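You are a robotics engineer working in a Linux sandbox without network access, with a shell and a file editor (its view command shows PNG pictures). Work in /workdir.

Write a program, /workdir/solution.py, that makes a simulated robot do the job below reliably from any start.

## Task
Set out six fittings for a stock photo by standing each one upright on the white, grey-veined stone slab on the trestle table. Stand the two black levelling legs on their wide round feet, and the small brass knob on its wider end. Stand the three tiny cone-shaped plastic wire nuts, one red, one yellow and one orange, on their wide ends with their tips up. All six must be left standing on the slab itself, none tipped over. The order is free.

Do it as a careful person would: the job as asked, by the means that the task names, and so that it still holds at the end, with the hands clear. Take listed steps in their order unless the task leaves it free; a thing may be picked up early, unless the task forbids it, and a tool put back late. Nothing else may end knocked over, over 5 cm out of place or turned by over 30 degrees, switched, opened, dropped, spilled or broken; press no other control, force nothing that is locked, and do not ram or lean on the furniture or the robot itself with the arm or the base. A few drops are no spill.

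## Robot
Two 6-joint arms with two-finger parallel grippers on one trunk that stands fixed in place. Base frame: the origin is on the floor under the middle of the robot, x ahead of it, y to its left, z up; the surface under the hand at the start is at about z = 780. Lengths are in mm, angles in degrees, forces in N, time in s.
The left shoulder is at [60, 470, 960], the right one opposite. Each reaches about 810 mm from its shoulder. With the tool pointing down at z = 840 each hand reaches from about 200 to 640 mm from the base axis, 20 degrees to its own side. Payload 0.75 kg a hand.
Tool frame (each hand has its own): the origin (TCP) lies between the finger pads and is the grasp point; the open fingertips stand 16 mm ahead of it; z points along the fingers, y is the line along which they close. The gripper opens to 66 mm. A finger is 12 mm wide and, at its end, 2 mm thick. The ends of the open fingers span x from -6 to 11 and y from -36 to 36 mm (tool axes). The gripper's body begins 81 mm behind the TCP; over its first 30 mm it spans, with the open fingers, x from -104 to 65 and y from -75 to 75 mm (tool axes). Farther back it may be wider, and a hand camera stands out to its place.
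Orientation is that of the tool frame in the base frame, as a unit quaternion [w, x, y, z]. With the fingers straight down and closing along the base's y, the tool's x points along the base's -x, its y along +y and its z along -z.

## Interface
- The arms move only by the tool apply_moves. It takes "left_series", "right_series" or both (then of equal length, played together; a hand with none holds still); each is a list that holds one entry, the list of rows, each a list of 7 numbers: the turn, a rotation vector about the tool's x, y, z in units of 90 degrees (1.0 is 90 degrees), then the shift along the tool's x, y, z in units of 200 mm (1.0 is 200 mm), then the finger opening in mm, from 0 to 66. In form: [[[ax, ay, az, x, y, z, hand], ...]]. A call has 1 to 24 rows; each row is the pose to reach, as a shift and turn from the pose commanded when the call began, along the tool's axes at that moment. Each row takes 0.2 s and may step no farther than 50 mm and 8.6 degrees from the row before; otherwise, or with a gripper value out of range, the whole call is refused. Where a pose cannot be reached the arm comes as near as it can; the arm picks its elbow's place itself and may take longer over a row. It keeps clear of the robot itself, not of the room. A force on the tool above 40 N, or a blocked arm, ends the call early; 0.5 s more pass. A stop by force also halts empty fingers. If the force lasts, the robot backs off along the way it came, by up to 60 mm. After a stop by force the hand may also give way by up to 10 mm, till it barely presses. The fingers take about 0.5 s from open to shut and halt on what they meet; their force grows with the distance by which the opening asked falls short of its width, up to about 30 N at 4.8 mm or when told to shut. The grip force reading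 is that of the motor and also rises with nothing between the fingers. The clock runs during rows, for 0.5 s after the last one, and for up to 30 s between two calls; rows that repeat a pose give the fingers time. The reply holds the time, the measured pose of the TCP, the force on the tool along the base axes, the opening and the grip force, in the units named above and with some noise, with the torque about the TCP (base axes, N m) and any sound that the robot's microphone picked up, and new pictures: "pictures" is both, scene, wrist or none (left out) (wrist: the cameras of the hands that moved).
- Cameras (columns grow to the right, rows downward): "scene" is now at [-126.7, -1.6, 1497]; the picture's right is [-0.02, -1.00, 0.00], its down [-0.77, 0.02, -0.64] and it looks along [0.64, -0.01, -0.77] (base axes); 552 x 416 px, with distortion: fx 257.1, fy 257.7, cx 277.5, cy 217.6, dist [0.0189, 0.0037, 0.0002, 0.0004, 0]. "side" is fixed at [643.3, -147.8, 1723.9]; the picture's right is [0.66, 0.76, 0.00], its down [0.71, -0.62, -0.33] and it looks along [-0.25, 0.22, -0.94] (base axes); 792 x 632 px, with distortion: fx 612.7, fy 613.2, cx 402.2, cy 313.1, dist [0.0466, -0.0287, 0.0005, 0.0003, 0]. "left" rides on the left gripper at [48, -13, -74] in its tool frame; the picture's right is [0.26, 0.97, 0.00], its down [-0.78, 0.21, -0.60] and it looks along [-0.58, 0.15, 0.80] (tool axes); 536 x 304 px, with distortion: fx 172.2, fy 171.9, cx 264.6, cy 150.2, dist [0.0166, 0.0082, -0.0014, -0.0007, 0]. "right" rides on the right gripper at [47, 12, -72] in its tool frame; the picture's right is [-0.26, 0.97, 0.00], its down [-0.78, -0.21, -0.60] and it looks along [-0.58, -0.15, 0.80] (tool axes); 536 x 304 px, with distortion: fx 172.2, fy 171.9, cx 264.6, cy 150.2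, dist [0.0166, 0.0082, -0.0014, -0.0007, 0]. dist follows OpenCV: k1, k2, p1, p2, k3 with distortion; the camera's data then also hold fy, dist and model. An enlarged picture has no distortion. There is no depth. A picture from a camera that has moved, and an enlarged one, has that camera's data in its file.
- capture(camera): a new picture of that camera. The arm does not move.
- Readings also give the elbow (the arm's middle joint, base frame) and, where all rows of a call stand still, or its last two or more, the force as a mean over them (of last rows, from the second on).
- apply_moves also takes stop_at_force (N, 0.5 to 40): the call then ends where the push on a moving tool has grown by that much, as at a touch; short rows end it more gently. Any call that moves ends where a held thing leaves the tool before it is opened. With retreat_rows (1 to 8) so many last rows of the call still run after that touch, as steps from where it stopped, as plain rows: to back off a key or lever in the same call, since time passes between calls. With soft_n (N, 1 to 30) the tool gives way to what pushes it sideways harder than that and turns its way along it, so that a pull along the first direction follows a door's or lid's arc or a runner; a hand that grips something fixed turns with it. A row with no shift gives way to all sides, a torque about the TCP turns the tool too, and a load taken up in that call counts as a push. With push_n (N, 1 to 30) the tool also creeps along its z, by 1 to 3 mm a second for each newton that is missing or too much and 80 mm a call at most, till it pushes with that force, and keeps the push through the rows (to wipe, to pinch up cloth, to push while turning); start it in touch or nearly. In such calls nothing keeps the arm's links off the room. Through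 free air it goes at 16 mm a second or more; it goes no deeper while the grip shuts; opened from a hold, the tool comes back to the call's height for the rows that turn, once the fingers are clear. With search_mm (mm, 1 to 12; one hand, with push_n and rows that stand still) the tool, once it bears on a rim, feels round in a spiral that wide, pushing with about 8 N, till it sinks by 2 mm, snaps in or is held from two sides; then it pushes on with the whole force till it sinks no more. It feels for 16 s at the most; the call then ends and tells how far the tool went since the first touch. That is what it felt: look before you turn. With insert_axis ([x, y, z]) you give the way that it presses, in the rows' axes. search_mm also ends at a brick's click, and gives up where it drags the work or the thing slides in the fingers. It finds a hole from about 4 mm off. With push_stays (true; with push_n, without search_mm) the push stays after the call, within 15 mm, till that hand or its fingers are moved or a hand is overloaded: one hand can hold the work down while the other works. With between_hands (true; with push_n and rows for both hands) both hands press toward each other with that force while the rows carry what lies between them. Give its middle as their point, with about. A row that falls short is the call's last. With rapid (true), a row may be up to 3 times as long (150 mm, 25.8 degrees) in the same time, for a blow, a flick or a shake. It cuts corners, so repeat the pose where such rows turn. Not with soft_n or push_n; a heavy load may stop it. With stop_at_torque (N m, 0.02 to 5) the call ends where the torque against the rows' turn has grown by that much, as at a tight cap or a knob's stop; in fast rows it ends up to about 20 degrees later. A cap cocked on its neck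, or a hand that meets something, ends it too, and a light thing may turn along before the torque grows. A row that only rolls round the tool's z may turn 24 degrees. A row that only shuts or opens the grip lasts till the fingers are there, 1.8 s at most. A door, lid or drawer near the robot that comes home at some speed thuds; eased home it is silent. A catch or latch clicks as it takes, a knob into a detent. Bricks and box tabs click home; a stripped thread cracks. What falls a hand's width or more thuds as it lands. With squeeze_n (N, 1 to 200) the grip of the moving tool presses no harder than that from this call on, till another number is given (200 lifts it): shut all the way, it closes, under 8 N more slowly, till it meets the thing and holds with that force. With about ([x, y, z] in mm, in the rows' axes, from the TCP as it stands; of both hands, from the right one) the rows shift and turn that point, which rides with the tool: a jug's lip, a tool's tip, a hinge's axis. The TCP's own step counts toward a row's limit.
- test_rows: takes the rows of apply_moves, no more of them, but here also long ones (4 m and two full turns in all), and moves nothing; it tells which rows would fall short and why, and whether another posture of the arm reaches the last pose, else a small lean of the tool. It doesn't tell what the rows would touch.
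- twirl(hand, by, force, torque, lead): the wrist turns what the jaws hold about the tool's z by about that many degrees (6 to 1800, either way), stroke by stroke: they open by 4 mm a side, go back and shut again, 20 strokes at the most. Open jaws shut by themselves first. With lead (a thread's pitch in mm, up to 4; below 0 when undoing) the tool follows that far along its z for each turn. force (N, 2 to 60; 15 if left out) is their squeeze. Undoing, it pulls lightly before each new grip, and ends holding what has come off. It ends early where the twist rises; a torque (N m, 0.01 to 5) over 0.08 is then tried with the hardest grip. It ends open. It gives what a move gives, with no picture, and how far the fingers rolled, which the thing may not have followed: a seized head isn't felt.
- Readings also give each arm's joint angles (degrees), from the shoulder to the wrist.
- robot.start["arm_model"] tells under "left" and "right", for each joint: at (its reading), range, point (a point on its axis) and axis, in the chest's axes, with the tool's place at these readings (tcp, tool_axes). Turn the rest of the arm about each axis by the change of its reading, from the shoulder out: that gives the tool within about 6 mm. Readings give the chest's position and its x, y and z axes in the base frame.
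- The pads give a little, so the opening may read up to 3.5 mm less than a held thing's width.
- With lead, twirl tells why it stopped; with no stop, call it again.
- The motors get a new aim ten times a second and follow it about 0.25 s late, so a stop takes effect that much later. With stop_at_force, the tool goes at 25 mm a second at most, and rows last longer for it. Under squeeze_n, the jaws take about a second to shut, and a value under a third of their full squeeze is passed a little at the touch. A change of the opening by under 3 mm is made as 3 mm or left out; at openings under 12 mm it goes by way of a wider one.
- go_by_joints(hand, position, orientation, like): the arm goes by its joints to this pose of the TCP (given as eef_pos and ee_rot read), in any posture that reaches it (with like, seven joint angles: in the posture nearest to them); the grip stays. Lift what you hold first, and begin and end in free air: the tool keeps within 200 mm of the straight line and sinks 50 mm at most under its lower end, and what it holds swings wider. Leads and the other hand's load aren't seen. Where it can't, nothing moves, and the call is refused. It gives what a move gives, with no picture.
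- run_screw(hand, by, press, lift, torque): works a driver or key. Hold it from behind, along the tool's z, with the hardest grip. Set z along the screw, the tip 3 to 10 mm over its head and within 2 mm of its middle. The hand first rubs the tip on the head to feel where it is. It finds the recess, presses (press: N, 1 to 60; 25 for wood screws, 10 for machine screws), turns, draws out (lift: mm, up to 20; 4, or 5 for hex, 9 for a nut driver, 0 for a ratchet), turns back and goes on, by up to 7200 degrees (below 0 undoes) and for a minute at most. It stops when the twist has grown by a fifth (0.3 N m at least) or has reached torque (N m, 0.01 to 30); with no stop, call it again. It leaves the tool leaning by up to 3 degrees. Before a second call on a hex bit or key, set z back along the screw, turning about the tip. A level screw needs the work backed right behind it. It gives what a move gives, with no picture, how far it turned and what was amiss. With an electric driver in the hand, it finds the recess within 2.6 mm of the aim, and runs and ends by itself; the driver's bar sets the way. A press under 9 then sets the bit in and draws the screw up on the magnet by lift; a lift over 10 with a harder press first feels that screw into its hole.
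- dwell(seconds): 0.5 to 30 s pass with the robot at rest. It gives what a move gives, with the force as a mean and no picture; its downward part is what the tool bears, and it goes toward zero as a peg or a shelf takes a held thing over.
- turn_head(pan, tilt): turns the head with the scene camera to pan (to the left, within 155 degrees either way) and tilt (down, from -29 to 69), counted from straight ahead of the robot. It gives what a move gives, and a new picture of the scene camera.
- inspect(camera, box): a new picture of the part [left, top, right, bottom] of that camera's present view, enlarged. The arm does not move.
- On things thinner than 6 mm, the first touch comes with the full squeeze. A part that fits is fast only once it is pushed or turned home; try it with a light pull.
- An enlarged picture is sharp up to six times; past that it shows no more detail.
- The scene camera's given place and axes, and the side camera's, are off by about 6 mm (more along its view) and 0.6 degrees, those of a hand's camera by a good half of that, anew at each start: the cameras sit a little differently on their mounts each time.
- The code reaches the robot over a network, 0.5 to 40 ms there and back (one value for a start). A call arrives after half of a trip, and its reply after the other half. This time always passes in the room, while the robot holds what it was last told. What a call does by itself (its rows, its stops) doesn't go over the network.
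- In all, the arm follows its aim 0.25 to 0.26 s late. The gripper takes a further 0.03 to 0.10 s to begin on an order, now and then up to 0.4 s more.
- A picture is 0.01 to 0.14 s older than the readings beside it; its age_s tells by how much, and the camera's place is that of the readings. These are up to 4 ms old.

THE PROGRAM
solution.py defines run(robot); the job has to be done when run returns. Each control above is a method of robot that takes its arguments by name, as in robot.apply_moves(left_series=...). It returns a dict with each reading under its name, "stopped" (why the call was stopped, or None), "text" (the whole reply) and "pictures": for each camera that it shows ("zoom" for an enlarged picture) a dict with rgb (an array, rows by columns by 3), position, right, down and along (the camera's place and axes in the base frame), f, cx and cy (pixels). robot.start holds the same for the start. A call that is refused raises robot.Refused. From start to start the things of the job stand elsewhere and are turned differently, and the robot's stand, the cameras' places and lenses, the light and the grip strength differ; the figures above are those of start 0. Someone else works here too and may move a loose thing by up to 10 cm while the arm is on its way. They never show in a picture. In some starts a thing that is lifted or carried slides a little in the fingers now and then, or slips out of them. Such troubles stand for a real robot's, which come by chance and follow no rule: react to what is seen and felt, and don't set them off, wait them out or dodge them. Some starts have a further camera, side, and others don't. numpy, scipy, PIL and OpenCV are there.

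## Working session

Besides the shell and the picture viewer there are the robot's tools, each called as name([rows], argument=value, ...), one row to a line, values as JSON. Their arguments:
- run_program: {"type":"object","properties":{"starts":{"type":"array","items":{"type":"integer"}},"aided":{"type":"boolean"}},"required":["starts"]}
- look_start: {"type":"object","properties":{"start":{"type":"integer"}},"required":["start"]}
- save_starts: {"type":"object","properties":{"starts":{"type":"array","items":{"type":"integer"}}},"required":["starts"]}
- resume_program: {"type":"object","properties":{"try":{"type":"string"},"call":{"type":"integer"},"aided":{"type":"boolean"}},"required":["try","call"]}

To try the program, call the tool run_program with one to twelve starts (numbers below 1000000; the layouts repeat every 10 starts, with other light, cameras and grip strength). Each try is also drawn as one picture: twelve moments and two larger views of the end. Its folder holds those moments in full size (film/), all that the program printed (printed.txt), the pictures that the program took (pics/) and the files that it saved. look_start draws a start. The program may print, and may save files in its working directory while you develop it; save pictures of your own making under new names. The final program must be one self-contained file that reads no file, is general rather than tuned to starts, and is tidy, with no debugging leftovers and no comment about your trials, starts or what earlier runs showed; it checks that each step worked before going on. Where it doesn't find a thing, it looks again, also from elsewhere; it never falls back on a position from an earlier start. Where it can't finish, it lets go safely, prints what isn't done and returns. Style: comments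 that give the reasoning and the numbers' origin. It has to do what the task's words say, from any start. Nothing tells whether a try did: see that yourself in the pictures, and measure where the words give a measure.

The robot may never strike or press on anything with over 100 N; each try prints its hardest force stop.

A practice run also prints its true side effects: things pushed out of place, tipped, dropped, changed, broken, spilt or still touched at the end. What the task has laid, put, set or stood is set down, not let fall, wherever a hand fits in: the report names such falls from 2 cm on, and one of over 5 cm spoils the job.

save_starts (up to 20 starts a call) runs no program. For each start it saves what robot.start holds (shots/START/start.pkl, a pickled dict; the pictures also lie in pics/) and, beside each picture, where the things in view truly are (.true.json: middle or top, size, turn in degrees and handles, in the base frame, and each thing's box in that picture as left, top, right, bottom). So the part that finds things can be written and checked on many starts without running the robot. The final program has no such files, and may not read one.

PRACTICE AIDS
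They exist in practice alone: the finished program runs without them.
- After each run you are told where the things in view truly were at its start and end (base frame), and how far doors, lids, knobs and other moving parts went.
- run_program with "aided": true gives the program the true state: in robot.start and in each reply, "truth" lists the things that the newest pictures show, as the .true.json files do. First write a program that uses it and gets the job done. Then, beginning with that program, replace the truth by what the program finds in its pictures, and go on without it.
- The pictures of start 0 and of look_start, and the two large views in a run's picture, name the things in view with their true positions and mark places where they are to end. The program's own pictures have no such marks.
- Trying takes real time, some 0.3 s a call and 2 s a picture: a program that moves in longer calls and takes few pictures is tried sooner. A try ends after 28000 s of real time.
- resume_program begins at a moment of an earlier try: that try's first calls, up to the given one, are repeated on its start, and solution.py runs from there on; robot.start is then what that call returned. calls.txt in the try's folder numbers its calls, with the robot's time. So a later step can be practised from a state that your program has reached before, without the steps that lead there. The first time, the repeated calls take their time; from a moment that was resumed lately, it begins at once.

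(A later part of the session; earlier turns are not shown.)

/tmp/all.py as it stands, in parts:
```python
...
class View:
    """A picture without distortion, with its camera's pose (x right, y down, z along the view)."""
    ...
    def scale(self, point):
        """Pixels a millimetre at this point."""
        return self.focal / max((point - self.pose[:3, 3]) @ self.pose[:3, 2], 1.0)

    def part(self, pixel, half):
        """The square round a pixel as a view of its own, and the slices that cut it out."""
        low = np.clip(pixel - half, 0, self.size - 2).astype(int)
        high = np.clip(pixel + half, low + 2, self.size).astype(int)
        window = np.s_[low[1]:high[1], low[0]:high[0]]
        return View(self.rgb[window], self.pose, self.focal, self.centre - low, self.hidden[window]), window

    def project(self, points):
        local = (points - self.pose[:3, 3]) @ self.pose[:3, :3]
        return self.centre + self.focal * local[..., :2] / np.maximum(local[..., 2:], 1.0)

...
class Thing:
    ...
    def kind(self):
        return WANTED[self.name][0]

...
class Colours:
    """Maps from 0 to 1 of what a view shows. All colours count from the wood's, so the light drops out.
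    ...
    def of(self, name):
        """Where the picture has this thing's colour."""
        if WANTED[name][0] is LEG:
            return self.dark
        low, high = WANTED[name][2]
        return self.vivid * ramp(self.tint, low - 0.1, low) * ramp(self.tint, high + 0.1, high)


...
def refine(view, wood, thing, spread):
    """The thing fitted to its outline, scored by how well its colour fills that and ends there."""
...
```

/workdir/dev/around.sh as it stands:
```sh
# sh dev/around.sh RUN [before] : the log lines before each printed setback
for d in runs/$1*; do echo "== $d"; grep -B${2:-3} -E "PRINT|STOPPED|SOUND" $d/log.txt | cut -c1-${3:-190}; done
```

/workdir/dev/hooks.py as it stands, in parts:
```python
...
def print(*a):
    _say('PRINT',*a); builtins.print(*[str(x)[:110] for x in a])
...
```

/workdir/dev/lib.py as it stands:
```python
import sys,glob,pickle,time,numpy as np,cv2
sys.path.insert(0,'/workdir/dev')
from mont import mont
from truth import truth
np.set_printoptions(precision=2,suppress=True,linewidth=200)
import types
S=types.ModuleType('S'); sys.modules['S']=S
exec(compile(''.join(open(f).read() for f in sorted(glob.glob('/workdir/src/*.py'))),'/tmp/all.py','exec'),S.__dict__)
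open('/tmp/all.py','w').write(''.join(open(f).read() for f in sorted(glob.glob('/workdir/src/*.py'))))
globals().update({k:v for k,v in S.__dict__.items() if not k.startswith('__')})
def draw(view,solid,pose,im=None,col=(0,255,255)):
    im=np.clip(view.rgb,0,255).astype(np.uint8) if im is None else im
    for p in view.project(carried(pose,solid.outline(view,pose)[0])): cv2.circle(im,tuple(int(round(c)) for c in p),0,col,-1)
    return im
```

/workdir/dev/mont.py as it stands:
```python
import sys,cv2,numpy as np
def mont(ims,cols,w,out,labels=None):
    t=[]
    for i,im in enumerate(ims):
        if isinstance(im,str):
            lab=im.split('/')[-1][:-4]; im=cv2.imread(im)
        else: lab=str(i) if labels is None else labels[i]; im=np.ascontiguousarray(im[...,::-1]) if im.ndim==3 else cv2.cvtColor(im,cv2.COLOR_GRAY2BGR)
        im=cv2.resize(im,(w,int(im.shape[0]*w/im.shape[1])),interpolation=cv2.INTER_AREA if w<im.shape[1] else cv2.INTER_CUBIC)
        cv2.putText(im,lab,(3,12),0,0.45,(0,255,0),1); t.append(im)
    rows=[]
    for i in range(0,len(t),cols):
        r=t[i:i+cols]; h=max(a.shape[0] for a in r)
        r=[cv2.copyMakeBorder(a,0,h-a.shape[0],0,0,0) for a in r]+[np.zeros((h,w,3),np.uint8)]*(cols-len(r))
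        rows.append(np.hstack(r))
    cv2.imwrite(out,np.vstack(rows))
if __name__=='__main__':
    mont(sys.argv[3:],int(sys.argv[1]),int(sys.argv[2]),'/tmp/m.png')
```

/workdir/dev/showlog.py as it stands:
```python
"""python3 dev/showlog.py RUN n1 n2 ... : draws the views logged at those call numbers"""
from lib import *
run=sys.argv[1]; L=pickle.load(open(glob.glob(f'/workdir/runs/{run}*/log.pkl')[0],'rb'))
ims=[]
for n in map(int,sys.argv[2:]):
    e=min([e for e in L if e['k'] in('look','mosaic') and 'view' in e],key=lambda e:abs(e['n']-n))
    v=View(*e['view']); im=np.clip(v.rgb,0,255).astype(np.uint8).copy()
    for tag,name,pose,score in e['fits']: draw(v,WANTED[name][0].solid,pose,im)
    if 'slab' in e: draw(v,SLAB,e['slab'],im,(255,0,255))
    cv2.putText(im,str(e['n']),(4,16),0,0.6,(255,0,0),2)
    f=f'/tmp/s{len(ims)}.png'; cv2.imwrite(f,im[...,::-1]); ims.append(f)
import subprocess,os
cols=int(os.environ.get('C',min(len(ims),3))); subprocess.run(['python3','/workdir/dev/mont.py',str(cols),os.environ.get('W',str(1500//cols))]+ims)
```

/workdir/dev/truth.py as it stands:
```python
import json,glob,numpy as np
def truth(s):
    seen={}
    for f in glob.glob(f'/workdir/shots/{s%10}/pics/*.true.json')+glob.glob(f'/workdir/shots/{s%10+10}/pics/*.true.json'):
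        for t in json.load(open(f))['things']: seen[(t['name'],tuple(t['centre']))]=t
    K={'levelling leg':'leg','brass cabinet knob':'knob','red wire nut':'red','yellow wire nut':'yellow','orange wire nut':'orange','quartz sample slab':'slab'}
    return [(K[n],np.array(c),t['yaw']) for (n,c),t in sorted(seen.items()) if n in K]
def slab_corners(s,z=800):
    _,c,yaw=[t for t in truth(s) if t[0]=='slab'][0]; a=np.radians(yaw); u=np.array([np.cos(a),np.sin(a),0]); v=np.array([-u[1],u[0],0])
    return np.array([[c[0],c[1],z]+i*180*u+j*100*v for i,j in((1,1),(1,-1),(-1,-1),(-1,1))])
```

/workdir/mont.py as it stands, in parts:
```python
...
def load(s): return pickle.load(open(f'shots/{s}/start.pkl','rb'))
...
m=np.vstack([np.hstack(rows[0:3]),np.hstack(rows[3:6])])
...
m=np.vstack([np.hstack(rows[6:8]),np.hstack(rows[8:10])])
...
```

run_program(starts=[9,1,3,6], aided=true)

```text
start 9: the program ran to its end; ended at 332 s after 316 calls; force stops 0; side effects: none; picture: runs/011_start9/film.png
truly, at the start (base frame, mm): levelling leg middle [410.0, 333.0, 825.0], turned 145.0 degrees; quartz sample slab middle [573.0, 150.0, 790.0], turned 90.0 degrees; levelling leg middle [336.0, 485.0, 825.0], turned 174.0 degrees; brass cabinet knob middle [404.0, -115.0, 794.0], turned 179.0 degrees; red wire nut middle [325.0, 176.0, 792.0], turned -108.0 degrees; yellow wire nut middle [438.0, -20.0, 792.0], turned 74.0 degrees; orange wire nut middle [356.0, -90.0, 792.0], turned -83.0 degrees; spare strip of brads middle [633.0, 450.0, 782.0], turned -180.0 degrees; safety nose middle [519.0, 586.0, 810.0], slid to -0.0 (shut 0.0, open 6.0); magazine slide middle [390.0, 619.0, 816.0], slid to 0.0 (shut 0.0, open 125.0); strip of brads middle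 [419.0, 620.0, 810.0], turned 90.0 degrees; nailer magazine middle [410.0, 619.0, 795.0], slid to -0.0 (shut 0.0, open 0.0); magazine catch middle [324.0, 631.0, 816.0], turned to -0.0 degrees (shut 0.0, open 90.0); nailer trigger middle [466.0, 710.0, 809.0], slid to -0.0 (shut 0.0, open 6.0)
truly, at the end (base frame, mm): levelling leg middle [597.0, 260.0, 845.0], turned 136.0 degrees; quartz sample slab middle [573.0, 150.0, 790.0], turned 90.0 degrees; levelling leg middle [549.0, 152.0, 845.0], turned 120.0 degrees; brass cabinet knob middle [615.0, 28.0, 814.0], turned 165.0 degrees; red wire nut middle [513.0, 294.0, 812.0], turned -42.0 degrees; yellow wire nut middle [511.0, 3.0, 812.0], turned 49.0 degrees; orange wire nut middle [525.0, 67.0, 812.0], turned -21.0 degrees; magazine slide middle [390.0, 619.0, 816.0], slid to 0.0 (shut 0.0, open 125.0); strip of brads middle [419.0, 620.0, 810.0], turned 90.0 degrees; safety nose middle [519.0, 586.0, 810.0], slid to -0.0 (shut 0.0, open 6.0); magazine catch middle [324.0, 631.0, 816.0], turned to -0.0 degrees (shut 0.0, open 90.0); nailer magazine middle [410.0, 619.0, 795.0], slid to -0.0 (shut 0.0, open 0.0); air hose coupler middle [348.0, 750.0, 854.0], turned -90.0 degrees; air coupler lock sleeve middle [348.0, 750.0, 853.0], turned to 0.0 degrees (shut 0.0, open 60.0); nailer trigger middle [466.0, 710.0, 809.0], slid to -0.0 (shut 0.0, open 6.0); brad nailer middle [439.0, 688.0, 808.0], turned -90.0 degrees
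truly, parts that move: safety nose slides from 0 (shut) to 6 (open) mm: -0 at the start, -0 to -0 on the way, -0 at the end; magazine slide slides from 0 (shut) to 125 (open) mm: 0 at the start, 0 to 0 on the way, 0 at the end; nailer magazine slides from 0 (shut) to 0 (open) mm: -0 at the start, -0 to -0 on the way, -0 at the end; magazine catch turns from 0 (shut) to 90 (open) degrees: -0 at the start, -0 to -0 on the way, -0 at the end; nailer trigger slides from 0 (shut) to 6 (open) mm: -0 at the start, -0 to -0 on the way, -0 at the end; air coupler lock sleeve turns from 0 (shut) to 60 (open) degrees: 0 at the start, 0 to 0 on the way, 0 at the end; orbit sander battery latch turns from 0 (shut) to 22 (open) degrees: 0 at the start, 0 to 0 on the way, 0 at the end; orbit sander switch turns from -25 (shut) to 25 (open) degrees: -25 at the start, -25 to -25 on the way, -25 at the end
the brass knob is no longer before the fingers
the brass knob is no longer before the fingers
All six fittings stand on the slab.

start 1: the program ran to its end; ended at 304 s after 297 calls; force stops 0; side effects: none; picture: runs/011_start1/film.png
truly, at the start (base frame, mm): levelling leg middle [341.0, 26.0, 825.0], turned -173.0 degrees; quartz sample slab middle [577.0, 62.0, 790.0], turned 89.0 degrees; levelling leg middle [369.0, 323.0, 825.0], turned 177.0 degrees; brass cabinet knob middle [436.0, -55.0, 794.0], turned 159.0 degrees; red wire nut middle [418.0, 73.0, 792.0], turned 20.0 degrees; yellow wire nut middle [340.0, -115.0, 792.0], turned -130.0 degrees; orange wire nut middle [384.0, -179.0, 792.0], turned -46.0 degrees; magazine slide middle [390.0, 519.0, 816.0], slid to 0.0 (shut 0.0, open 125.0); magazine catch middle [324.0, 531.0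, 816.0], turned to -0.0 degrees (shut 0.0, open 90.0); nailer magazine middle [409.0, 519.0, 795.0], slid to -0.0 (shut 0.0, open 0.0); spare strip of brads middle [634.0, 350.0, 782.0], turned -180.0 degrees
truly, at the end (base frame, mm): levelling leg middle [586.0, 175.0, 845.0], turned -150.0 degrees; quartz sample slab middle [577.0, 62.0, 790.0], turned 89.0 degrees; levelling leg middle [555.0, 81.0, 845.0], turned -102.0 degrees; brass cabinet knob middle [535.0, -2.0, 814.0], turned 160.0 degrees; red wire nut middle [517.0, 208.0, 812.0], turned -51.0 degrees; yellow wire nut middle [528.0, -69.0, 812.0], turned -140.0 degrees; orange wire nut middle [621.0, -69.0, 812.0], turned -141.0 degrees; air hose coupler middle [348.0, 650.0, 854.0], turned -90.0 degrees; air coupler lock sleeve middle [348.0, 650.0, 853.0], turned to 0.0 degrees (shut 0.0, open 60.0); magazine slide middle [390.0, 519.0, 816.0], slid to 0.0 (shut 0.0, open 125.0); magazine catch middle [324.0, 531.0, 816.0], turned to -0.0 degrees (shut 0.0, open 90.0); nailer trigger middle [466.0, 610.0, 809.0], slid to -0.0 (shut 0.0, open 6.0); nailer magazine middle [409.0, 519.0, 795.0], slid to -0.0 (shut 0.0, open 0.0); brad nailer middle [439.0, 588.0, 808.0], turned -90.0 degrees; spare strip of brads middle [634.0, 350.0, 782.0], turned -180.0 degrees
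truly, parts that move: magazine slide slides from 0 (shut) to 125 (open) mm: 0 at the start, 0 to 0 on the way, 0 at the end; magazine catch turns from 0 (shut) to 90 (open) degrees: -0 at the start, -0 to -0 on the way, -0 at the end; nailer magazine slides from 0 (shut) to 0 (open) mm: -0 at the start, -0 to -0 on the way, -0 at the end; air coupler lock sleeve turns from 0 (shut) to 60 (open) degrees: 0 at the start, 0 to 0 on the way, 0 at the end; nailer trigger slides from 0 (shut) to 6 (open) mm: -0 at the start, -0 to -0 on the way, -0 at the end; safety nose slides from 0 (shut) to 6 (open) mm: -0 at the start, -0 to -0 on the way, -0 at the end; orbit sander battery latch turns from 0 (shut) to 22 (open) degrees: 0 at the start, 0 to 0 on the way, 0 at the end; orbit sander switch turns from -25 (shut) to 25 (open) degrees: -25 at the start, -25 to -25 on the way, -25 at the end
All six fittings stand on the slab.

start 3: the program ran to its end; ended at 311 s after 306 calls; force stops 0; side effects: none; picture: runs/011_start3/film.png
truly, at the start (base frame, mm): levelling leg middle [434.0, 77.0, 825.0], turned 59.0 degrees; quartz sample slab middle [663.0, 97.0, 790.0], turned 92.0 degrees; levelling leg middle [419.0, 275.0, 825.0], turned 160.0 degrees; brass cabinet knob middle [563.0, -219.0, 794.0], turned 3.0 degrees; red wire nut middle [325.0, 38.0, 792.0], turned -16.0 degrees; yellow wire nut middle [438.0, -120.0, 792.0], turned 13.0 degrees; orange wire nut middle [324.0, -103.0, 792.0], turned -116.0 degrees; safety nose middle [519.0, 536.0, 810.0], slid to -0.0 (shut 0.0, open 6.0); spare strip of brads middle [700.0, 350.0, 782.0], turned -180.0 degrees; magazine slide middle [390.0, 569.0, 816.0], slid to 0.0 (shut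 0.0, open 125.0); strip of brads middle [419.0, 570.0, 810.0], turned 90.0 degrees; nailer magazine middle [409.0, 569.0, 795.0], slid to -0.0 (shut 0.0, open 0.0); magazine catch middle [324.0, 581.0, 816.0], turned to -0.0 degrees (shut 0.0, open 90.0)
truly, at the end (base frame, mm): levelling leg middle [619.0, 110.0, 845.0], turned 74.0 degrees; quartz sample slab middle [663.0, 97.0, 790.0], turned 92.0 degrees; levelling leg middle [684.0, 191.0, 845.0], turned 76.0 degrees; brass cabinet knob middle [610.0, 0.0, 814.0], turned 88.0 degrees; red wire nut middle [612.0, 206.0, 812.0], turned -27.0 degrees; yellow wire nut middle [607.0, -50.0, 812.0], turned 88.0 degrees; orange wire nut middle [600.0, 160.0, 812.0], turned -77.0 degrees; magazine slide middle [390.0, 569.0, 816.0], slid to 0.0 (shut 0.0, open 125.0); strip of brads middle [419.0, 570.0, 810.0], turned 90.0 degrees; magazine catch middle [324.0, 581.0, 816.0], turned to -0.0 degrees (shut 0.0, open 90.0); air hose coupler middle [348.0, 700.0, 854.0], turned -90.0 degrees; air coupler lock sleeve middle [348.0, 700.0, 853.0], turned to 0.0 degrees (shut 0.0, open 60.0); safety nose middle [519.0, 536.0, 810.0], slid to -0.0 (shut 0.0, open 6.0); nailer magazine middle [409.0, 569.0, 795.0], slid to -0.0 (shut 0.0, open 0.0); nailer trigger middle [466.0, 660.0, 809.0], slid to -0.0 (shut 0.0, open 6.0); brad nailer middle [439.0, 638.0, 808.0], turned -90.0 degrees
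truly, parts that move: safety nose slides from 0 (shut) to 6 (open) mm: -0 at the start, -0 to -0 on the way, -0 at the end; magazine slide slides from 0 (shut) to 125 (open) mm: 0 at the start, 0 to 0 on the way, 0 at the end; nailer magazine slides from 0 (shut) to 0 (open) mm: -0 at the start, -0 to -0 on the way, -0 at the end; magazine catch turns from 0 (shut) to 90 (open) degrees: -0 at the start, -0 to -0 on the way, -0 at the end; air coupler lock sleeve turns from 0 (shut) to 60 (open) degrees: 0 at the start, 0 to 0 on the way, 0 at the end; nailer trigger slides from 0 (shut) to 6 (open) mm: -0 at the start, -0 to -0 on the way, -0 at the end; orbit sander battery latch turns from 0 (shut) to 22 (open) degrees: 0 at the start, 0 to 0 on the way, 0 at the end; orbit sander switch turns from -25 (shut) to 25 (open) degrees: -25 at the start, -25 to -25 on the way, -25 at the end
All six fittings stand on the slab.

start 6: the program ran to its end; ended at 285 s after 294 calls; force stops 0; side effects: none; picture: runs/011_start6/film.png
truly, at the start (base frame, mm): levelling leg middle [438.0, 57.0, 825.0], turned -155.0 degrees; quartz sample slab middle [640.0, 64.0, 790.0], turned 90.0 degrees; levelling leg middle [421.0, 347.0, 825.0], turned 160.0 degrees; brass cabinet knob middle [645.0, -202.0, 794.0], turned -70.0 degrees; red wire nut middle [470.0, -62.0, 792.0], turned -30.0 degrees; yellow wire nut middle [393.0, -181.0, 792.0], turned -48.0 degrees; orange wire nut middle [504.0, -12.0, 792.0], turned 12.0 degrees
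truly, at the end (base frame, mm): levelling leg middle [612.0, 112.0, 845.0], turned -142.0 degrees; quartz sample slab middle [640.0, 64.0, 790.0], turned 90.0 degrees; levelling leg middle [646.0, 187.0, 845.0], turned 63.0 degrees; brass cabinet knob middle [664.0, -77.0, 814.0], turned -102.0 degrees; red wire nut middle [562.0, 40.0, 812.0], turned -36.0 degrees; yellow wire nut middle [595.0, -71.0, 812.0], turned -142.0 degrees; orange wire nut middle [576.0, -7.0, 812.0], turned 36.0 degrees; magazine slide middle [390.0, 619.0, 816.0], slid to 0.0 (shut 0.0, open 125.0); strip of brads middle [419.0, 620.0, 810.0], turned 90.0 degrees; magazine catch middle [324.0, 631.0, 816.0], turned to -0.0 degrees (shut 0.0, open 90.0); safety nose middle [519.0, 586.0, 810.0], slid to -0.0 (shut 0.0, open 6.0); nailer magazine middle [410.0, 619.0, 795.0], slid to -0.0 (shut 0.0, open 0.0); air hose coupler middle [348.0, 750.0, 854.0], turned -90.0 degrees; air coupler lock sleeve middle [348.0, 750.0, 853.0], turned to 0.0 degrees (shut 0.0, open 60.0); nailer trigger middle [466.0, 710.0, 809.0], slid to -0.0 (shut 0.0, open 6.0); brad nailer middle [439.0, 688.0, 808.0], turned -90.0 degrees
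truly, parts that move: magazine slide slides from 0 (shut) to 125 (open) mm: 0 at the start, 0 to 0 on the way, 0 at the end; safety nose slides from 0 (shut) to 6 (open) mm: -0 at the start, -0 to -0 on the way, -0 at the end; magazine catch turns from 0 (shut) to 90 (open) degrees: -0 at the start, -0 to -0 on the way, -0 at the end; nailer magazine slides from 0 (shut) to 0 (open) mm: -0 at the start, -0 to -0 on the way, -0 at the end; air coupler lock sleeve turns from 0 (shut) to 60 (open) degrees: 0 at the start, 0 to 0 on the way, 0 at the end; nailer trigger slides from 0 (shut) to 6 (open) mm: -0 at the start, -0 to -0 on the way, -0 at the end; orbit sander battery latch turns from 0 (shut) to 22 (open) degrees: 0 at the start, 0 to 0 on the way, 0 at the end; orbit sander switch turns from -25 (shut) to 25 (open) degrees: -25 at the start, -25 to -25 on the way, -25 at the end
All six fittings stand on the slab.
```

```bash
cd /workdir && sh dev/around.sh 011_start9 6 210; grep -h "again" runs/011*/log.txt | cut -c1-120 | awk '{print}' | head -70
```

```text
== runs/011_start9
[77|65s] SURVEY slab [576.0, 140.0] ora(355,-96)0.97 lev*(601,250)0.94 lev(341,476)0.93 yel(438,-27)0.93 bra(403,-122)0.91 red(327,168)0.90
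[79|75s]   fingers 42 -> 41.8 0.1
[80|75s]   again bra raw [-0.5, 1.0, -3.1] [0.1, 0.2, -1.9] 0.90 tilt 0.2 TRUE [404.0, -115.0, 794.0] yaw 179.0 tilt 0 z [780.0, 808.0]
[80|75s] MOVE brass knob left lean 38/38 from [404.0, -122.0] to [534.0, 48.0, 800.0] q [62.0, 55.0, 58.0, -18.0, 33.0, 19.0] [42.0, 42.0, 78.0, -4.0, 23.0, -4.0] way 2
[82|78s]   follow [-0.6, -0.6, -0.7] 0.88 miss [-0.1, -0.5, 51.8] z 777.4 wing -39
[84|81s]   follow [-0.1, -0.3, 0.0] 0.54 miss [0.1, -1.1, 17.1] z 778.6 wing -39
[86|82s] PRINT the brass knob is no longer before the fingers
--
[260|266s] SURVEY slab [576.0, 140.0] lev*(552,142)0.94 lev*(601,250)0.94 ora*(526,58)0.92 bra(403,-122)0.91 red*(516,284)0.91 yel*(511,-5)0.85
[262|274s]   fingers 42 -> 41.4 0.1
[263|274s]   again bra raw [-0.2, -1.4, -1.0] [0.0, -1.3, -1.0] 0.83 tilt 0.2 TRUE [404.0, -115.0, 794.0] yaw 179.0 tilt 0 z [780.0, 808.0]
[263|274s] MOVE brass knob left lean 45/45 from [404.0, -124.0] to [615.0, 17.0, 800.0] q [55.0, 54.0, 62.0, 37.0, 29.0, -59.0] [40.0, 57.0, 52.0, -4.0, 28.0, -4.0] way 2
[265|278s]   follow [-0.4, 0.3, 0.2] 0.83 miss [1.6, 0.5, 50.9] z 779.3 wing -9
[267|280s]   follow [0.2, -0.1, 0.1] 0.81 miss [-1.0, -1.1, 16.6] z 779.5 wing -10
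[269|282s] PRINT the brass knob is no longer before the fingers
--
[301|322s]   hold w 15.9 0.68 grip [2.6, -0.5, 3.0] tilt 2.6 low 800.3 F [2.7, -1.4, -2.2] TRUE [615.0, 28.0, 814.0] yaw 165.0 tilt 0 z [800.0, 828.0]
[303|323s]   fingers 21 -> 20.7 0.0
[304|324s]   fingers 42 -> 41.8 0.0
[307|330s]   again bra raw [0.4, 0.7, -0.7] [0.4, 0.7, -0.7] 0.88 tilt 0.4 TRUE [615.0, 28.0, 814.0] yaw 165.0 tilt 0 z [800.0, 828.0]
[316|332s] SURVEY slab [576.0, 140.0] lev*(551,142)0.94 lev*(601,250)0.94 ora*(526,58)0.91 red*(516,284)0.90 yel*(511,-5)0.86 bra*(616,18)0.85
[316|332s] LOOKED ROUND ['lev', 'lev', 'yel', 'ora', 'red', 'bra']
[316|332s] PRINT All six fittings stand on the slab.
[40|35s]   again lev raw [-1.2, 1.0, 0.2] [-0.4, 0.4, 0.3] 0.97 tilt 0.7 TRUE [341.0, 26.0, 825.0] yaw -173.0 tilt 0 z [
[73|71s]   again lev raw [0.2, 1.3, -1.7] [0.2, 1.3, -1.7] 0.97 tilt 0.5 TRUE [586.0, 175.0, 845.0] yaw -150.0 tilt 0 z 
[85|82s]   again lev raw [4.7, 3.0, 0.7] [2.1, 2.3, 2.0] 0.98 tilt 0.7 TRUE [369.0, 323.0, 825.0] yaw 177.0 tilt 0 z [78
[117|118s]   again lev raw [1.0, 0.8, -0.9] [1.0, 0.8, -0.9] 0.98 tilt 0.4 TRUE [555.0, 81.0, 845.0] yaw -102.0 tilt 0 z
[129|129s]   again yel raw [-1.1, 2.3, -0.7] [-0.2, 0.7, -0.4] 0.92 tilt 0.1 TRUE [340.0, -115.0, 792.0] yaw -130.0 tilt
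[159|163s]   again yel raw [-0.6, -0.5, 0.6] [-0.6, -0.5, 0.6] 0.88 tilt 0.3 TRUE [528.0, -69.0, 812.0] yaw -140.0 tilt 
[171|173s]   again bra raw [-0.3, 0.3, -1.2] [-0.2, 0.2, -0.9] 0.98 tilt 0.4 TRUE [436.0, -55.0, 794.0] yaw 159.0 tilt 0
[201|206s]   again bra raw [-0.3, -0.4, -0.9] [-0.3, -0.4, -0.9] 0.97 tilt 0.4 TRUE [535.0, -2.0, 814.0] yaw 160.0 tilt 
[213|217s]   again ora raw [-3.5, 0.5, -0.7] [-2.2, 0.6, 0.4] 0.99 tilt 0.6 TRUE [384.0, -179.0, 792.0] yaw -46.0 tilt 0
[216|222s]   again ora raw [4.6, 2.7, 0.9] [3.8, 0.8, 0.2] 0.99 tilt 0.2 TRUE [384.0, -179.0, 792.0] yaw -46.0 tilt 0 z 
[248|260s]   again ora raw [0.6, -1.2, -0.7] [0.6, -1.2, -0.7] 0.98 tilt 0.4 TRUE [621.0, -69.0, 812.0] yaw -141.0 tilt 
[260|270s]   again red raw [1.5, -0.4, 1.9] [0.9, -0.3, 1.7] 0.96 tilt 0.1 TRUE [418.0, 73.0, 792.0] yaw 20.0 tilt 0 z [
[288|302s]   again red raw [0.6, 1.0, -0.9] [0.6, 1.0, -0.9] 0.96 tilt 0.2 TRUE [517.0, 208.0, 812.0] yaw -51.0 tilt 0 z
[40|32s]   again lev raw [7.1, 5.3, -0.5] [2.1, 1.2, -0.2] 0.91 tilt 0.6 TRUE [434.0, 77.0, 825.0] yaw 59.0 tilt 0 z [78
[69|63s]   again lev raw [0.1, 0.2, 0.0] [0.1, 0.2, 0.0] 0.95 tilt 0.2 TRUE [619.0, 110.0, 845.0] yaw 74.0 tilt 0 z [800
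[81|75s]   again red raw [1.9, -1.5, 0.2] [0.4, -0.7, 0.5] 0.98 tilt 0.4 TRUE [325.0, 38.0, 792.0] yaw -16.0 tilt 0 z [7
[84|78s]   again red raw [-0.3, 1.5, 0.8] [-0.5, 1.4, 0.7] 0.97 tilt 0.2 TRUE [325.0, 38.0, 792.0] yaw -16.0 tilt 0 z [7
[114|113s]   again red raw [0.0, 0.0, 0.4] [0.0, 0.0, 0.4] 0.95 tilt 0.2 TRUE [612.0, 206.0, 812.0] yaw -27.0 tilt 0 z [
[126|124s]   again lev raw [-0.1, -0.5, -1.0] [-0.0, -0.3, -0.6] 0.97 tilt 0.2 TRUE [419.0, 275.0, 825.0] yaw 160.0 tilt
[158|159s]   again lev raw [-4.1, 0.7, 1.0] [-4.1, 0.7, 1.0] 0.94 tilt 0.2 TRUE [684.0, 191.0, 845.0] yaw 76.0 tilt 0 z 
[170|169s]   again yel raw [12.5, -9.9, 0.7] [6.9, -3.2, -4.9] 0.93 tilt 0.5 TRUE [438.0, -120.0, 792.0] yaw 13.0 tilt 0
[173|172s]   again yel raw [-0.7, 1.7, 1.4] [-2.4, 1.2, 1.6] 0.93 tilt 0.3 TRUE [438.0, -120.0, 792.0] yaw 13.0 tilt 0 z
[206|210s]   again yel raw [-0.3, 0.1, -0.5] [-0.3, 0.1, -0.5] 0.94 tilt 0.1 TRUE [607.0, -50.0, 812.0] yaw 88.0 tilt 0 
[218|221s]   again bra raw [2.0, -1.2, -0.7] [1.7, -1.4, -0.9] 0.84 tilt 0.3 TRUE [563.0, -219.0, 794.0] yaw 3.0 tilt 0 
[251|259s]   again bra raw [-0.5, -0.1, -0.4] [-0.5, -0.1, -0.4] 0.94 tilt 0.5 TRUE [610.0, 0.0, 814.0] yaw 88.0 tilt 0 
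[263|270s]   again ora raw [1.1, 1.1, 1.2] [0.8, 1.1, 1.4] 0.97 tilt 0.2 TRUE [324.0, -103.0, 792.0] yaw -116.0 tilt 0 z
[297|308s]   again ora raw [0.2, -0.1, -0.0] [0.2, -0.1, -0.0] 0.99 tilt 0.3 TRUE [600.0, 160.0, 812.0] yaw -77.0 tilt 0
[40|31s]   again lev raw [6.1, 4.4, 4.0] [0.8, 1.9, 2.8] 0.98 tilt 0.9 TRUE [438.0, 57.0, 825.0] yaw -155.0 tilt 0 z [78
[67|60s]   again lev raw [0.2, 0.9, 0.0] [0.2, 0.9, 0.0] 0.96 tilt 0.4 TRUE [612.0, 112.0, 845.0] yaw -142.0 tilt 0 z [8
[79|71s]   again lev raw [5.3, 1.7, 1.4] [1.0, 0.7, -0.3] 0.98 tilt 1.0 TRUE [421.0, 347.0, 825.0] yaw 160.0 tilt 0 z [7
[112|106s]   again lev raw [0.3, -0.2, -0.1] [0.3, -0.2, -0.1] 0.98 tilt 0.5 TRUE [646.0, 187.0, 845.0] yaw 63.0 tilt 0 
[124|116s]   again yel raw [2.9, -4.8, -1.3] [2.1, -2.7, 2.0] 0.99 tilt 0.6 TRUE [393.0, -181.0, 792.0] yaw -48.0 tilt 0
[156|152s]   again yel raw [2.1, -0.4, -0.7] [2.1, -0.4, -0.7] 0.93 tilt 0.2 TRUE [595.0, -71.0, 812.0] yaw -142.0 tilt 
[168|162s]   again ora raw [-1.4, 7.7, 1.0] [0.6, 2.0, -1.1] 0.99 tilt 0.3 TRUE [504.0, -12.0, 792.0] yaw 12.0 tilt 0 z 
[171|165s]   again ora raw [-0.9, -0.8, 0.5] [-0.6, -1.2, 0.5] 0.99 tilt 0.2 TRUE [504.0, -12.0, 792.0] yaw 12.0 tilt 0 
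[201|197s]   again ora raw [-0.9, -0.9, -0.1] [-0.9, -0.9, -0.1] 0.98 tilt 0.3 TRUE [576.0, -7.0, 812.0] yaw 36.0 tilt 0
[213|207s]   again red raw [-1.4, 0.3, 0.7] [-1.1, 0.4, 0.7] 0.98 tilt 0.2 TRUE [470.0, -62.0, 792.0] yaw -30.0 tilt 0 z
[216|209s]   again red raw [1.5, 0.8, -0.4] [1.3, 0.8, -0.3] 0.97 tilt 0.3 TRUE [470.0, -62.0, 792.0] yaw -30.0 tilt 0 z
[244|241s]   again red raw [-0.7, 0.6, 1.0] [-0.7, 0.6, 1.0] 0.97 tilt 0.2 TRUE [562.0, 40.0, 812.0] yaw -36.0 tilt 0 z 
[256|250s]   again bra raw [0.2, 1.3, 0.6] [0.2, 0.9, 0.4] 0.94 tilt 0.0 TRUE [645.0, -202.0, 794.0] yaw -70.0 tilt 0 z 
[285|282s]   again bra raw [0.3, -0.0, -1.0] [0.3, -0.0, -1.0] 0.95 tilt 0.6 TRUE [664.0, -77.0, 814.0] yaw -102.0 tilt 
[40|33s]   again lev raw [1.0, -1.2, 0.6] [0.3, -0.4, 0.2] 0.95 tilt 0.3 TRUE [410.0, 333.0, 825.0] yaw 145.0 tilt 0 z [
[68|63s]   again lev raw [0.2, -0.1, 0.1] [0.2, -0.1, 0.1] 0.96 tilt 0.3 TRUE [597.0, 260.0, 845.0] yaw 136.0 tilt 0 z [
[80|75s]   again bra raw [-0.5, 1.0, -3.1] [0.1, 0.2, -1.9] 0.90 tilt 0.2 TRUE [404.0, -115.0, 794.0] yaw 179.0 tilt 0 z
[99|98s]   again lev raw [0.3, 0.3, 0.4] [0.2, 0.2, 0.4] 0.93 tilt 0.4 TRUE [336.0, 485.0, 825.0] yaw 174.0 tilt 0 z [78
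[127|132s]   again lev raw [1.3, 0.1, -0.8] [1.3, 0.1, -0.8] 0.96 tilt 0.4 TRUE [549.0, 152.0, 845.0] yaw 120.0 tilt 0 z
[139|142s]   again yel raw [6.0, -2.4, -0.2] [2.5, 0.2, -0.6] 0.98 tilt 0.2 TRUE [438.0, -20.0, 792.0] yaw 74.0 tilt 0 z
[168|175s]   again yel raw [-1.1, -1.7, 1.3] [-1.1, -1.7, 1.3] 0.93 tilt 0.2 TRUE [511.0, 3.0, 812.0] yaw 49.0 tilt 0 z 
[180|186s]   again ora raw [0.9, 0.7, -0.6] [0.5, 0.6, -0.4] 0.97 tilt 0.3 TRUE [356.0, -90.0, 792.0] yaw -83.0 tilt 0 z
[210|220s]   again ora raw [0.1, 0.6, -0.5] [0.1, 0.6, -0.5] 0.87 tilt 0.2 TRUE [525.0, 67.0, 812.0] yaw -21.0 tilt 0 z 
[222|231s]   again red raw [0.4, 0.9, -0.3] [0.2, 0.6, -0.3] 0.95 tilt 0.3 TRUE [325.0, 176.0, 792.0] yaw -108.0 tilt 0 
[251|264s]   again red raw [0.3, 0.5, -0.7] [0.3, 0.5, -0.7] 0.92 tilt 0.2 TRUE [513.0, 294.0, 812.0] yaw -42.0 tilt 0 z
[263|274s]   again bra raw [-0.2, -1.4, -1.0] [0.0, -1.3, -1.0] 0.83 tilt 0.2 TRUE [404.0, -115.0, 794.0] yaw 179.0 tilt
[282|298s]   again bra raw [1.5, 0.7, -0.8] [1.3, 0.4, -0.8] 0.83 tilt 0.3 TRUE [404.0, -115.0, 794.0] yaw 179.0 tilt 0 
[307|330s]   again bra raw [0.4, 0.7, -0.7] [0.4, 0.7, -0.7] 0.88 tilt 0.4 TRUE [615.0, 28.0, 814.0] yaw 165.0 tilt 0 z 
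```

```bash
cd /workdir && C=3 W=500 python3 dev/showlog.py 011_start9 82 84 86 265 267 269; grep -E "^\[(28[0-9]|29[0-9])" runs/011_start9/log.txt | cut -c1-150
```

```text
[281|298s]   fingers 42 -> 41.4 0.0
[282|298s]   again bra raw [1.5, 0.7, -0.8] [1.3, 0.4, -0.8] 0.83 tilt 0.3 TRUE [404.0, -115.0, 794.0] yaw 179.0 tilt 0 z [780.0, 808.0]
[282|298s] MOVE brass knob left lean 45/45 from [405.0, -122.0] to [615.0, 17.0, 800.0] q [68.0, 57.0, 56.0, -49.0, 39.0, 64.0] [40.0, 57.0, 52.0, -4.
[284|301s]   follow [-1.1, -0.5, -0.2] 0.77 miss [2.5, -0.1, 51.6] z 778.9 wing -57
[286|304s]   follow [0.1, -0.5, -0.1] 0.81 miss [0.3, -0.6, 16.4] z 778.9 wing -58
[288|306s]   follow [0.2, -0.1, -0.0] 0.89 miss [0.3, 0.7, 0.4] z 778.9 wing -56
[289|308s]   fingers 0 -> 15.9 15.0
[291|311s]   hold w 15.9 0.88 grip [-0.1, -0.6, 0.4] tilt 1.6 low 816.8 F [4.6, -11.0, -1.0] TRUE [404.0, -117.0, 832.0] yaw 175.0 tilt 1 z [817.0, 84
[293|316s]   hold w 15.9 0.84 grip [0.7, -0.3, -0.1] tilt 2.4 low 817.0 F [-0.9, 0.6, -1.1] TRUE [614.0, 28.0, 831.0] yaw 165.0 tilt 0 z [816.0, 845.0
```

View /tmp/m.png

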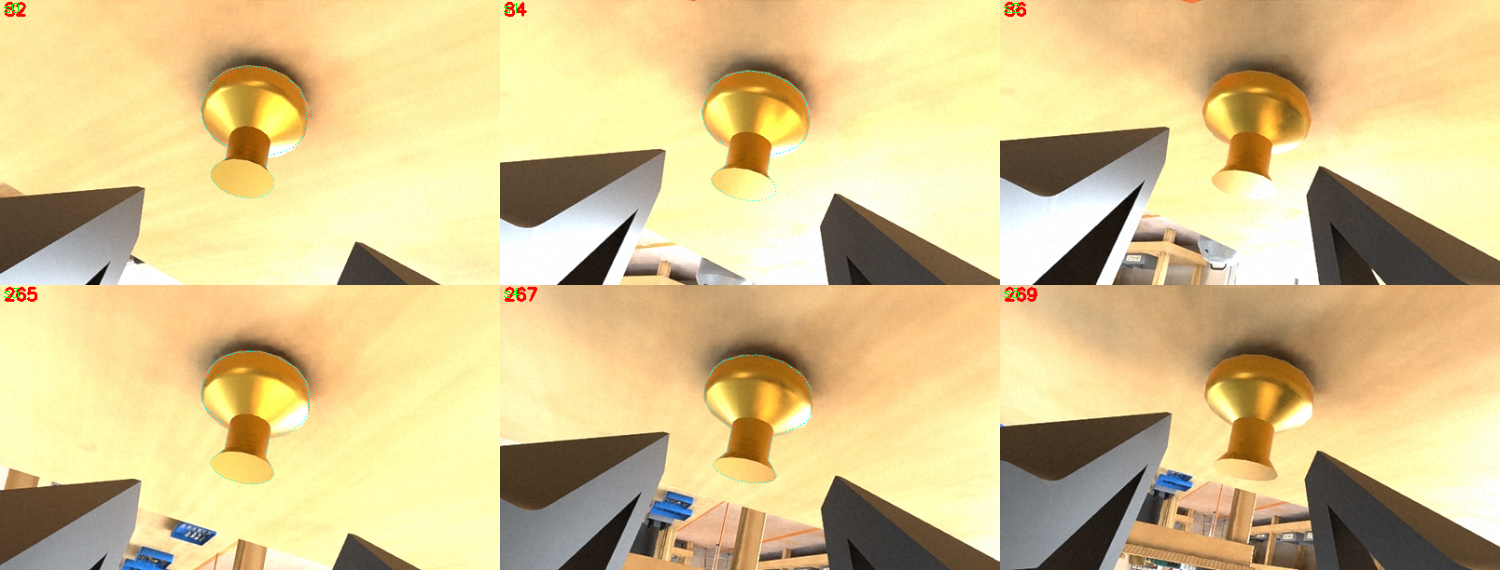

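```bash
cd /workdir && cat > /tmp/cm.py <<'E'
import sys; sys.path.insert(0,'/workdir/dev')
from lib import *
L=pickle.load(open('/workdir/runs/011_start9/log.pkl','rb')); ims=[]
last=None
for e in L:
    if e['k']!='look': continue
    if e['fits']: last=e['fits'][-1]
    if e['n'] in (84,86,269):
        v=View(*e['view']); t=Thing(last[1],last[2]); r=refine(v,e['wood'],t,[4,4,3,1,1,10]); print(e['n'],r.score,e['wood'])
        p,_=v.part(v.project(t.middle),v.scale(t.middle)*(t.kind.height*.75+14)); C=Colours(p,e['wood'])
        g=lambda m:np.repeat((np.clip(m,0,1)*255).astype(np.uint8)[...,None],3,-1)
        ims+=[draw(p,t.kind.solid,r.pose),g(C.warmth/2+0.5),g(C.vivid),g(C.of(t.name)),g(C.tint+0.3)]
mont(ims,5,300,'/tmp/m.png')
E
python3 /tmp/cm.py
```

```text
84 0.5493408441543579 [294.6  233.26 152.4 ]
86 0.4784960150718689 [294.6  233.26 152.4 ]
269 0.41396915912628174 [294.6  233.26 152.4 ]
```

View /tmp/m.png

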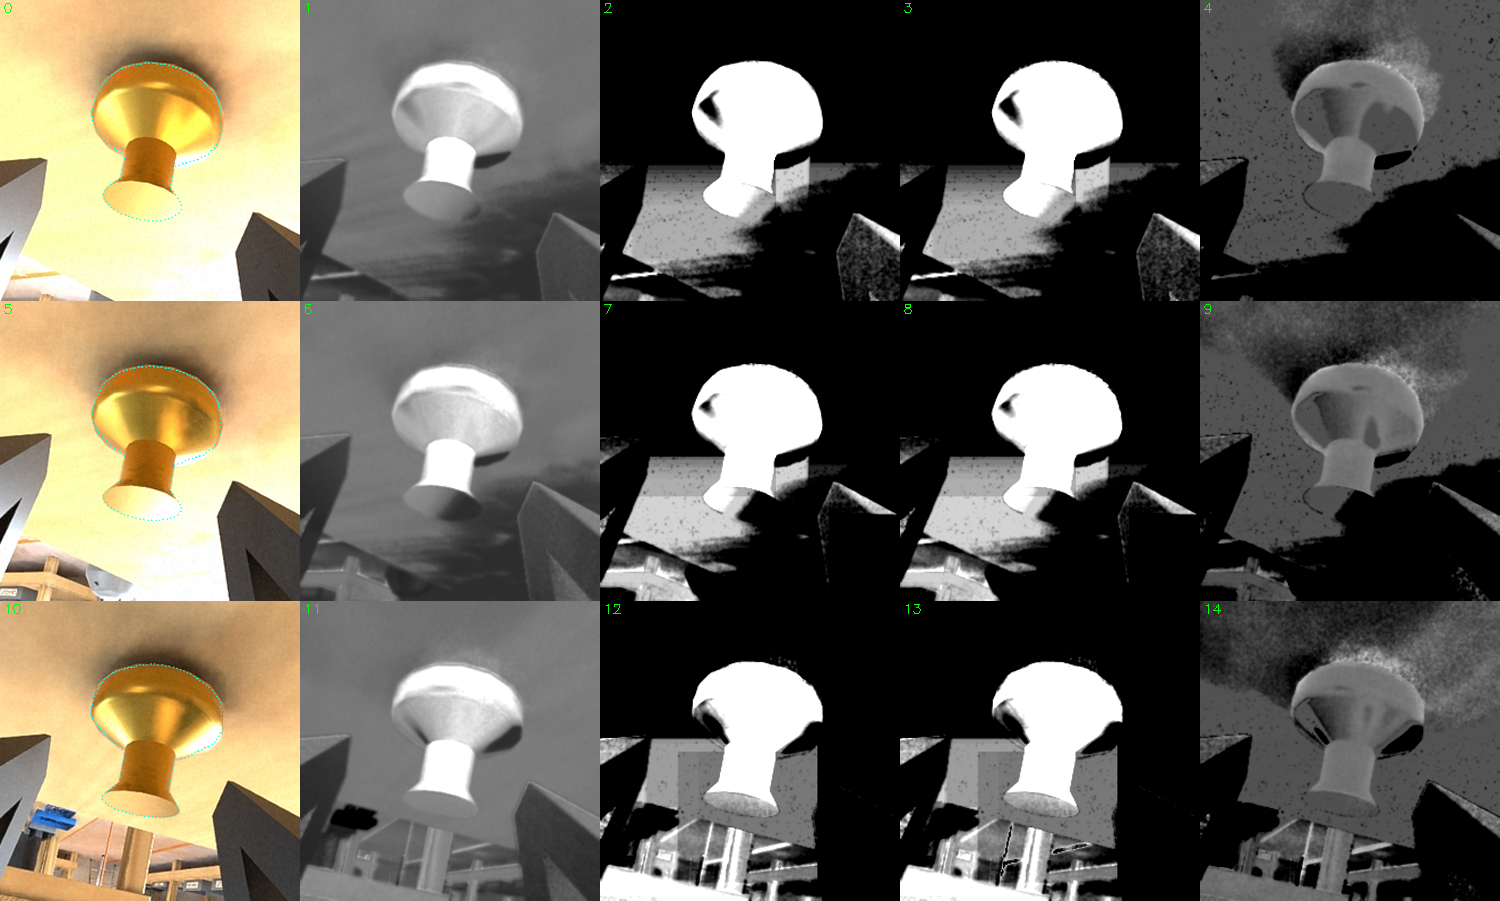

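```bash
cd /workdir && cat dev/t_col2.py dev/t_survey.py; python3 dev/t_col2.py 009 > /tmp/before009.txt & python3 dev/t_col2.py 011 > /tmp/before011.txt; wait; cat /tmp/before009.txt /tmp/before011.txt
```

```text
from lib import *
R={}; bad=[]
N={'brass knob':'brass cabinet knob'}
for d in sorted(glob.glob('/workdir/runs/'+(sys.argv[1] if len(sys.argv)>1 else '009')+'_*')):
    L=pickle.load(open(d+'/log.pkl','rb')); k=0
    for e in L:
        if e['k'] not in('look','mosaic') or 'view' not in e or not e['fits']: continue
        if e['k']=='mosaic':
            k+=1
            if k%3: continue
        v=View(*e['view']); wood=e['wood'].copy()
        if wood[0]>250: wood[0]=max(wood[0],1.27*wood[1])
        for tag,name,pose,score in e['fits']:
            t=Thing(name,pose); r=refine(v,wood,t,[2,2,2,1,1,5])
            others=[refine(v,wood,Thing(o,pose),[.01]*6).score for o in WANTED if o!=name and WANTED[o][0] is NUT] if t.kind is NUT and tag in('survey','again') else [0]
            where='slab' if pose[2,3]>792 else 'table'
            R.setdefault((name[:3],tag,where),[]).append((r.score,max(others)))
            if r.score<0.66: bad.append((d[-10:],e['n'],name[:3],tag,round(r.score,2)))
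for k in sorted(R):
    a=np.array(R[k]); print(k,len(a),np.percentile(a[:,0],[0,10,50]),'other %.2f'%a[:,1].max())
print(bad)
from lib import *
import itertools
S.NUT.__dict__['least_score']=0.4; S.KNOB.__dict__['least_score']=0.4; S.LEG.__dict__['least_score']=0.5
def views():
    for s in range(10):
        yield f'006/{s}',View(*pickle.load(open(f'/workdir/runs/006_start{s}/data.pkl','rb'))['head'])
    L=pickle.load(open('/workdir/runs/008_start0/log.pkl','rb'))
    for e in L:
        if e['k']=='mosaic' and e['n'] in(186,225): yield f"008/{e['n']}",View(*e['view'])
for tag,v in views():
    t0=time.time(); wood=wood_colour(v,WORK_AREA); C=Colours(v,wood); g=search_slab(v,C); p,sh=fit_slab(v,C,g,[15,15,15,.6,.6,3])
    slab=pose_of(np.r_[p[:2,3],SLAB_Z],turn(2,heading_of(p[:3,0]))); v.pose=slab@np.linalg.inv(p)@v.pose
    th=sight(v,wood,WANTED,slab,WORK_AREA.mean(0),750)
    print(tag,'%.1fs'%(time.time()-t0),(g-p)[:2,3].round(),'%.2f'%sh,' '.join('%s%s(%d,%d)%.2f'%(t.name[:3],'' if t.upright else '-LY',*t.middle[:2],t.score) for t in th))
('bra', 'again', 'slab') 9 [0.96 0.96 0.96] other 0.00
('bra', 'again', 'table') 21 [0.84 0.87 0.94] other 0.00
('bra', 'follow', 'table') 34 [0.65 0.8  0.91] other 0.00
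('bra', 'hold', 'slab') 29 [0.81 0.84 0.93] other 0.00
('bra', 'survey', 'slab') 10 [0.82 0.86 0.87] other 0.00
('bra', 'survey', 'table') 25 [0.8  0.83 0.88] other 0.00
('lev', 'again', 'slab') 20 [0.92 0.94 0.96] other 0.00
('lev', 'again', 'table') 21 [0.74 0.9  0.97] other 0.00
('lev', 'follow', 'table') 70 [0.77 0.82 0.93] other 0.00
('lev', 'hold', 'slab') 63 [0.56 0.79 0.93] other 0.00
('lev', 'survey', 'slab') 46 [0.9  0.92 0.94] other 0.00
('lev', 'survey', 'table') 24 [0.91 0.92 0.95] other 0.00
('ora', 'again', 'slab') 3 [0.99 0.99 0.99] other 0.01
('ora', 'again', 'table') 17 [0.92 0.96 0.97] other 0.19
('ora', 'follow', 'table') 46 [0.81 0.86 0.95] other 0.00
('ora', 'hold', 'slab') 30 [0.6  0.8  0.92] other 0.00
('ora', 'survey', 'slab') 7 [0.89 0.9  0.93] other 0.01
('ora', 'survey', 'table') 23 [0.85 0.94 0.95] other 0.03
('red', 'again', 'slab') 10 [0.95 0.95 0.96] other 0.15
('red', 'again', 'table') 17 [0.95 0.96 0.97] other 0.12
('red', 'follow', 'table') 41 [0.79 0.93 0.97] other 0.00
('red', 'hold', 'slab') 31 [0.78 0.87 0.96] other 0.00
('red', 'survey', 'slab') 15 [0.85 0.86 0.9 ] other 0.08
('red', 'survey', 'table') 19 [0.88 0.9  0.91] other 0.06
('yel', 'again', 'slab') 10 [0.9  0.91 0.93] other 0.03
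('yel', 'again', 'table') 19 [0.87 0.93 0.98] other 0.11
('yel', 'follow', 'table') 43 [0.72 0.82 0.95] other 0.00
('yel', 'hold', 'slab') 32 [0.62 0.77 0.94] other 0.00
('yel', 'survey', 'slab') 17 [0.82 0.83 0.85] other 0.00
('yel', 'survey', 'table') 18 [0.89 0.91 0.92] other 0.01
[('009_start2', 54, 'lev', 'hold', 0.66), ('009_start3', 94, 'lev', 'hold', 0.56), ('009_start3', 359, 'yel', 'hold', 0.62), ('009_start5', 266, 'ora', 'hold', 0.6), ('009_start5', 310, 'yel', 'hold', 0.63), ('009_start7', 212, 'bra', 'follow', 0.65)]
('bra', 'again', 'slab') 4 [0.88 0.9  0.94] other 0.00
('bra', 'again', 'table') 6 [0.83 0.83 0.87] other 0.00
('bra', 'follow', 'table') 19 [0.56 0.56 0.86] other 0.00
('bra', 'hold', 'slab') 13 [0.63 0.7  0.84] other 0.00
('bra', 'survey', 'slab') 3 [0.82 0.83 0.87] other 0.00
('bra', 'survey', 'table') 9 [0.83 0.83 0.91] other 0.00
('lev', 'again', 'slab') 8 [0.95 0.95 0.96] other 0.00
('lev', 'again', 'table') 8 [0.37 0.43 0.96] other 0.00
('lev', 'follow', 'table') 33 [0.78 0.83 0.92] other 0.00
('lev', 'hold', 'slab') 26 [0.71 0.8  0.94] other 0.00
('lev', 'survey', 'slab') 16 [0.92 0.92 0.94] other 0.00
('lev', 'survey', 'table') 8 [0.94 0.94 0.95] other 0.00
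('ora', 'again', 'slab') 4 [0.86 0.9  0.98] other 0.28
('ora', 'again', 'table') 6 [-0.09  0.44  0.98] other 0.10
('ora', 'follow', 'table') 18 [0.9  0.9  0.93] other 0.00
('ora', 'hold', 'slab') 12 [0.72 0.73 0.87] other 0.00
('ora', 'survey', 'slab') 4 [0.91 0.91 0.92] other 0.03
('ora', 'survey', 'table') 8 [0.93 0.94 0.96] other 0.01
('red', 'again', 'slab') 4 [0.91 0.92 0.95] other 0.18
('red', 'again', 'table') 6 [0.95 0.95 0.97] other 0.11
('red', 'follow', 'table') 13 [0.94 0.95 0.97] other 0.00
('red', 'hold', 'slab') 12 [0.82 0.84 0.96] other 0.00
('red', 'survey', 'slab') 5 [0.88 0.89 0.91] other 0.07
('red', 'survey', 'table') 7 [0.89 0.89 0.9 ] other 0.03
('yel', 'again', 'slab') 4 [0.88 0.9  0.93] other 0.02
('yel', 'again', 'table') 5 [-0.13  0.29  0.93] other 0.00
('yel', 'follow', 'table') 18 [0.91 0.91 0.94] other 0.00
('yel', 'hold', 'slab') 12 [0.65 0.86 0.94] other 0.00
('yel', 'survey', 'slab') 6 [0.84 0.84 0.84] other 0.00
('yel', 'survey', 'table') 6 [0.92 0.92 0.93] other 0.01
[('011_start3', 40, 'lev', 'again', 0.37), ('011_start3', 170, 'yel', 'again', -0.13), ('011_start3', 186, 'yel', 'hold', 0.65), ('011_start3', 222, 'bra', 'follow', 0.64), ('011_start3', 224, 'bra', 'follow', 0.56), ('011_start3', 226, 'bra', 'follow', 0.56), ('011_start3', 231, 'bra', 'hold', 0.63), ('011_start6', 40, 'lev', 'again', 0.46), ('011_start6', 168, 'ora', 'again', -0.09), ('011_start9', 84, 'bra', 'follow', 0.56)]
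```

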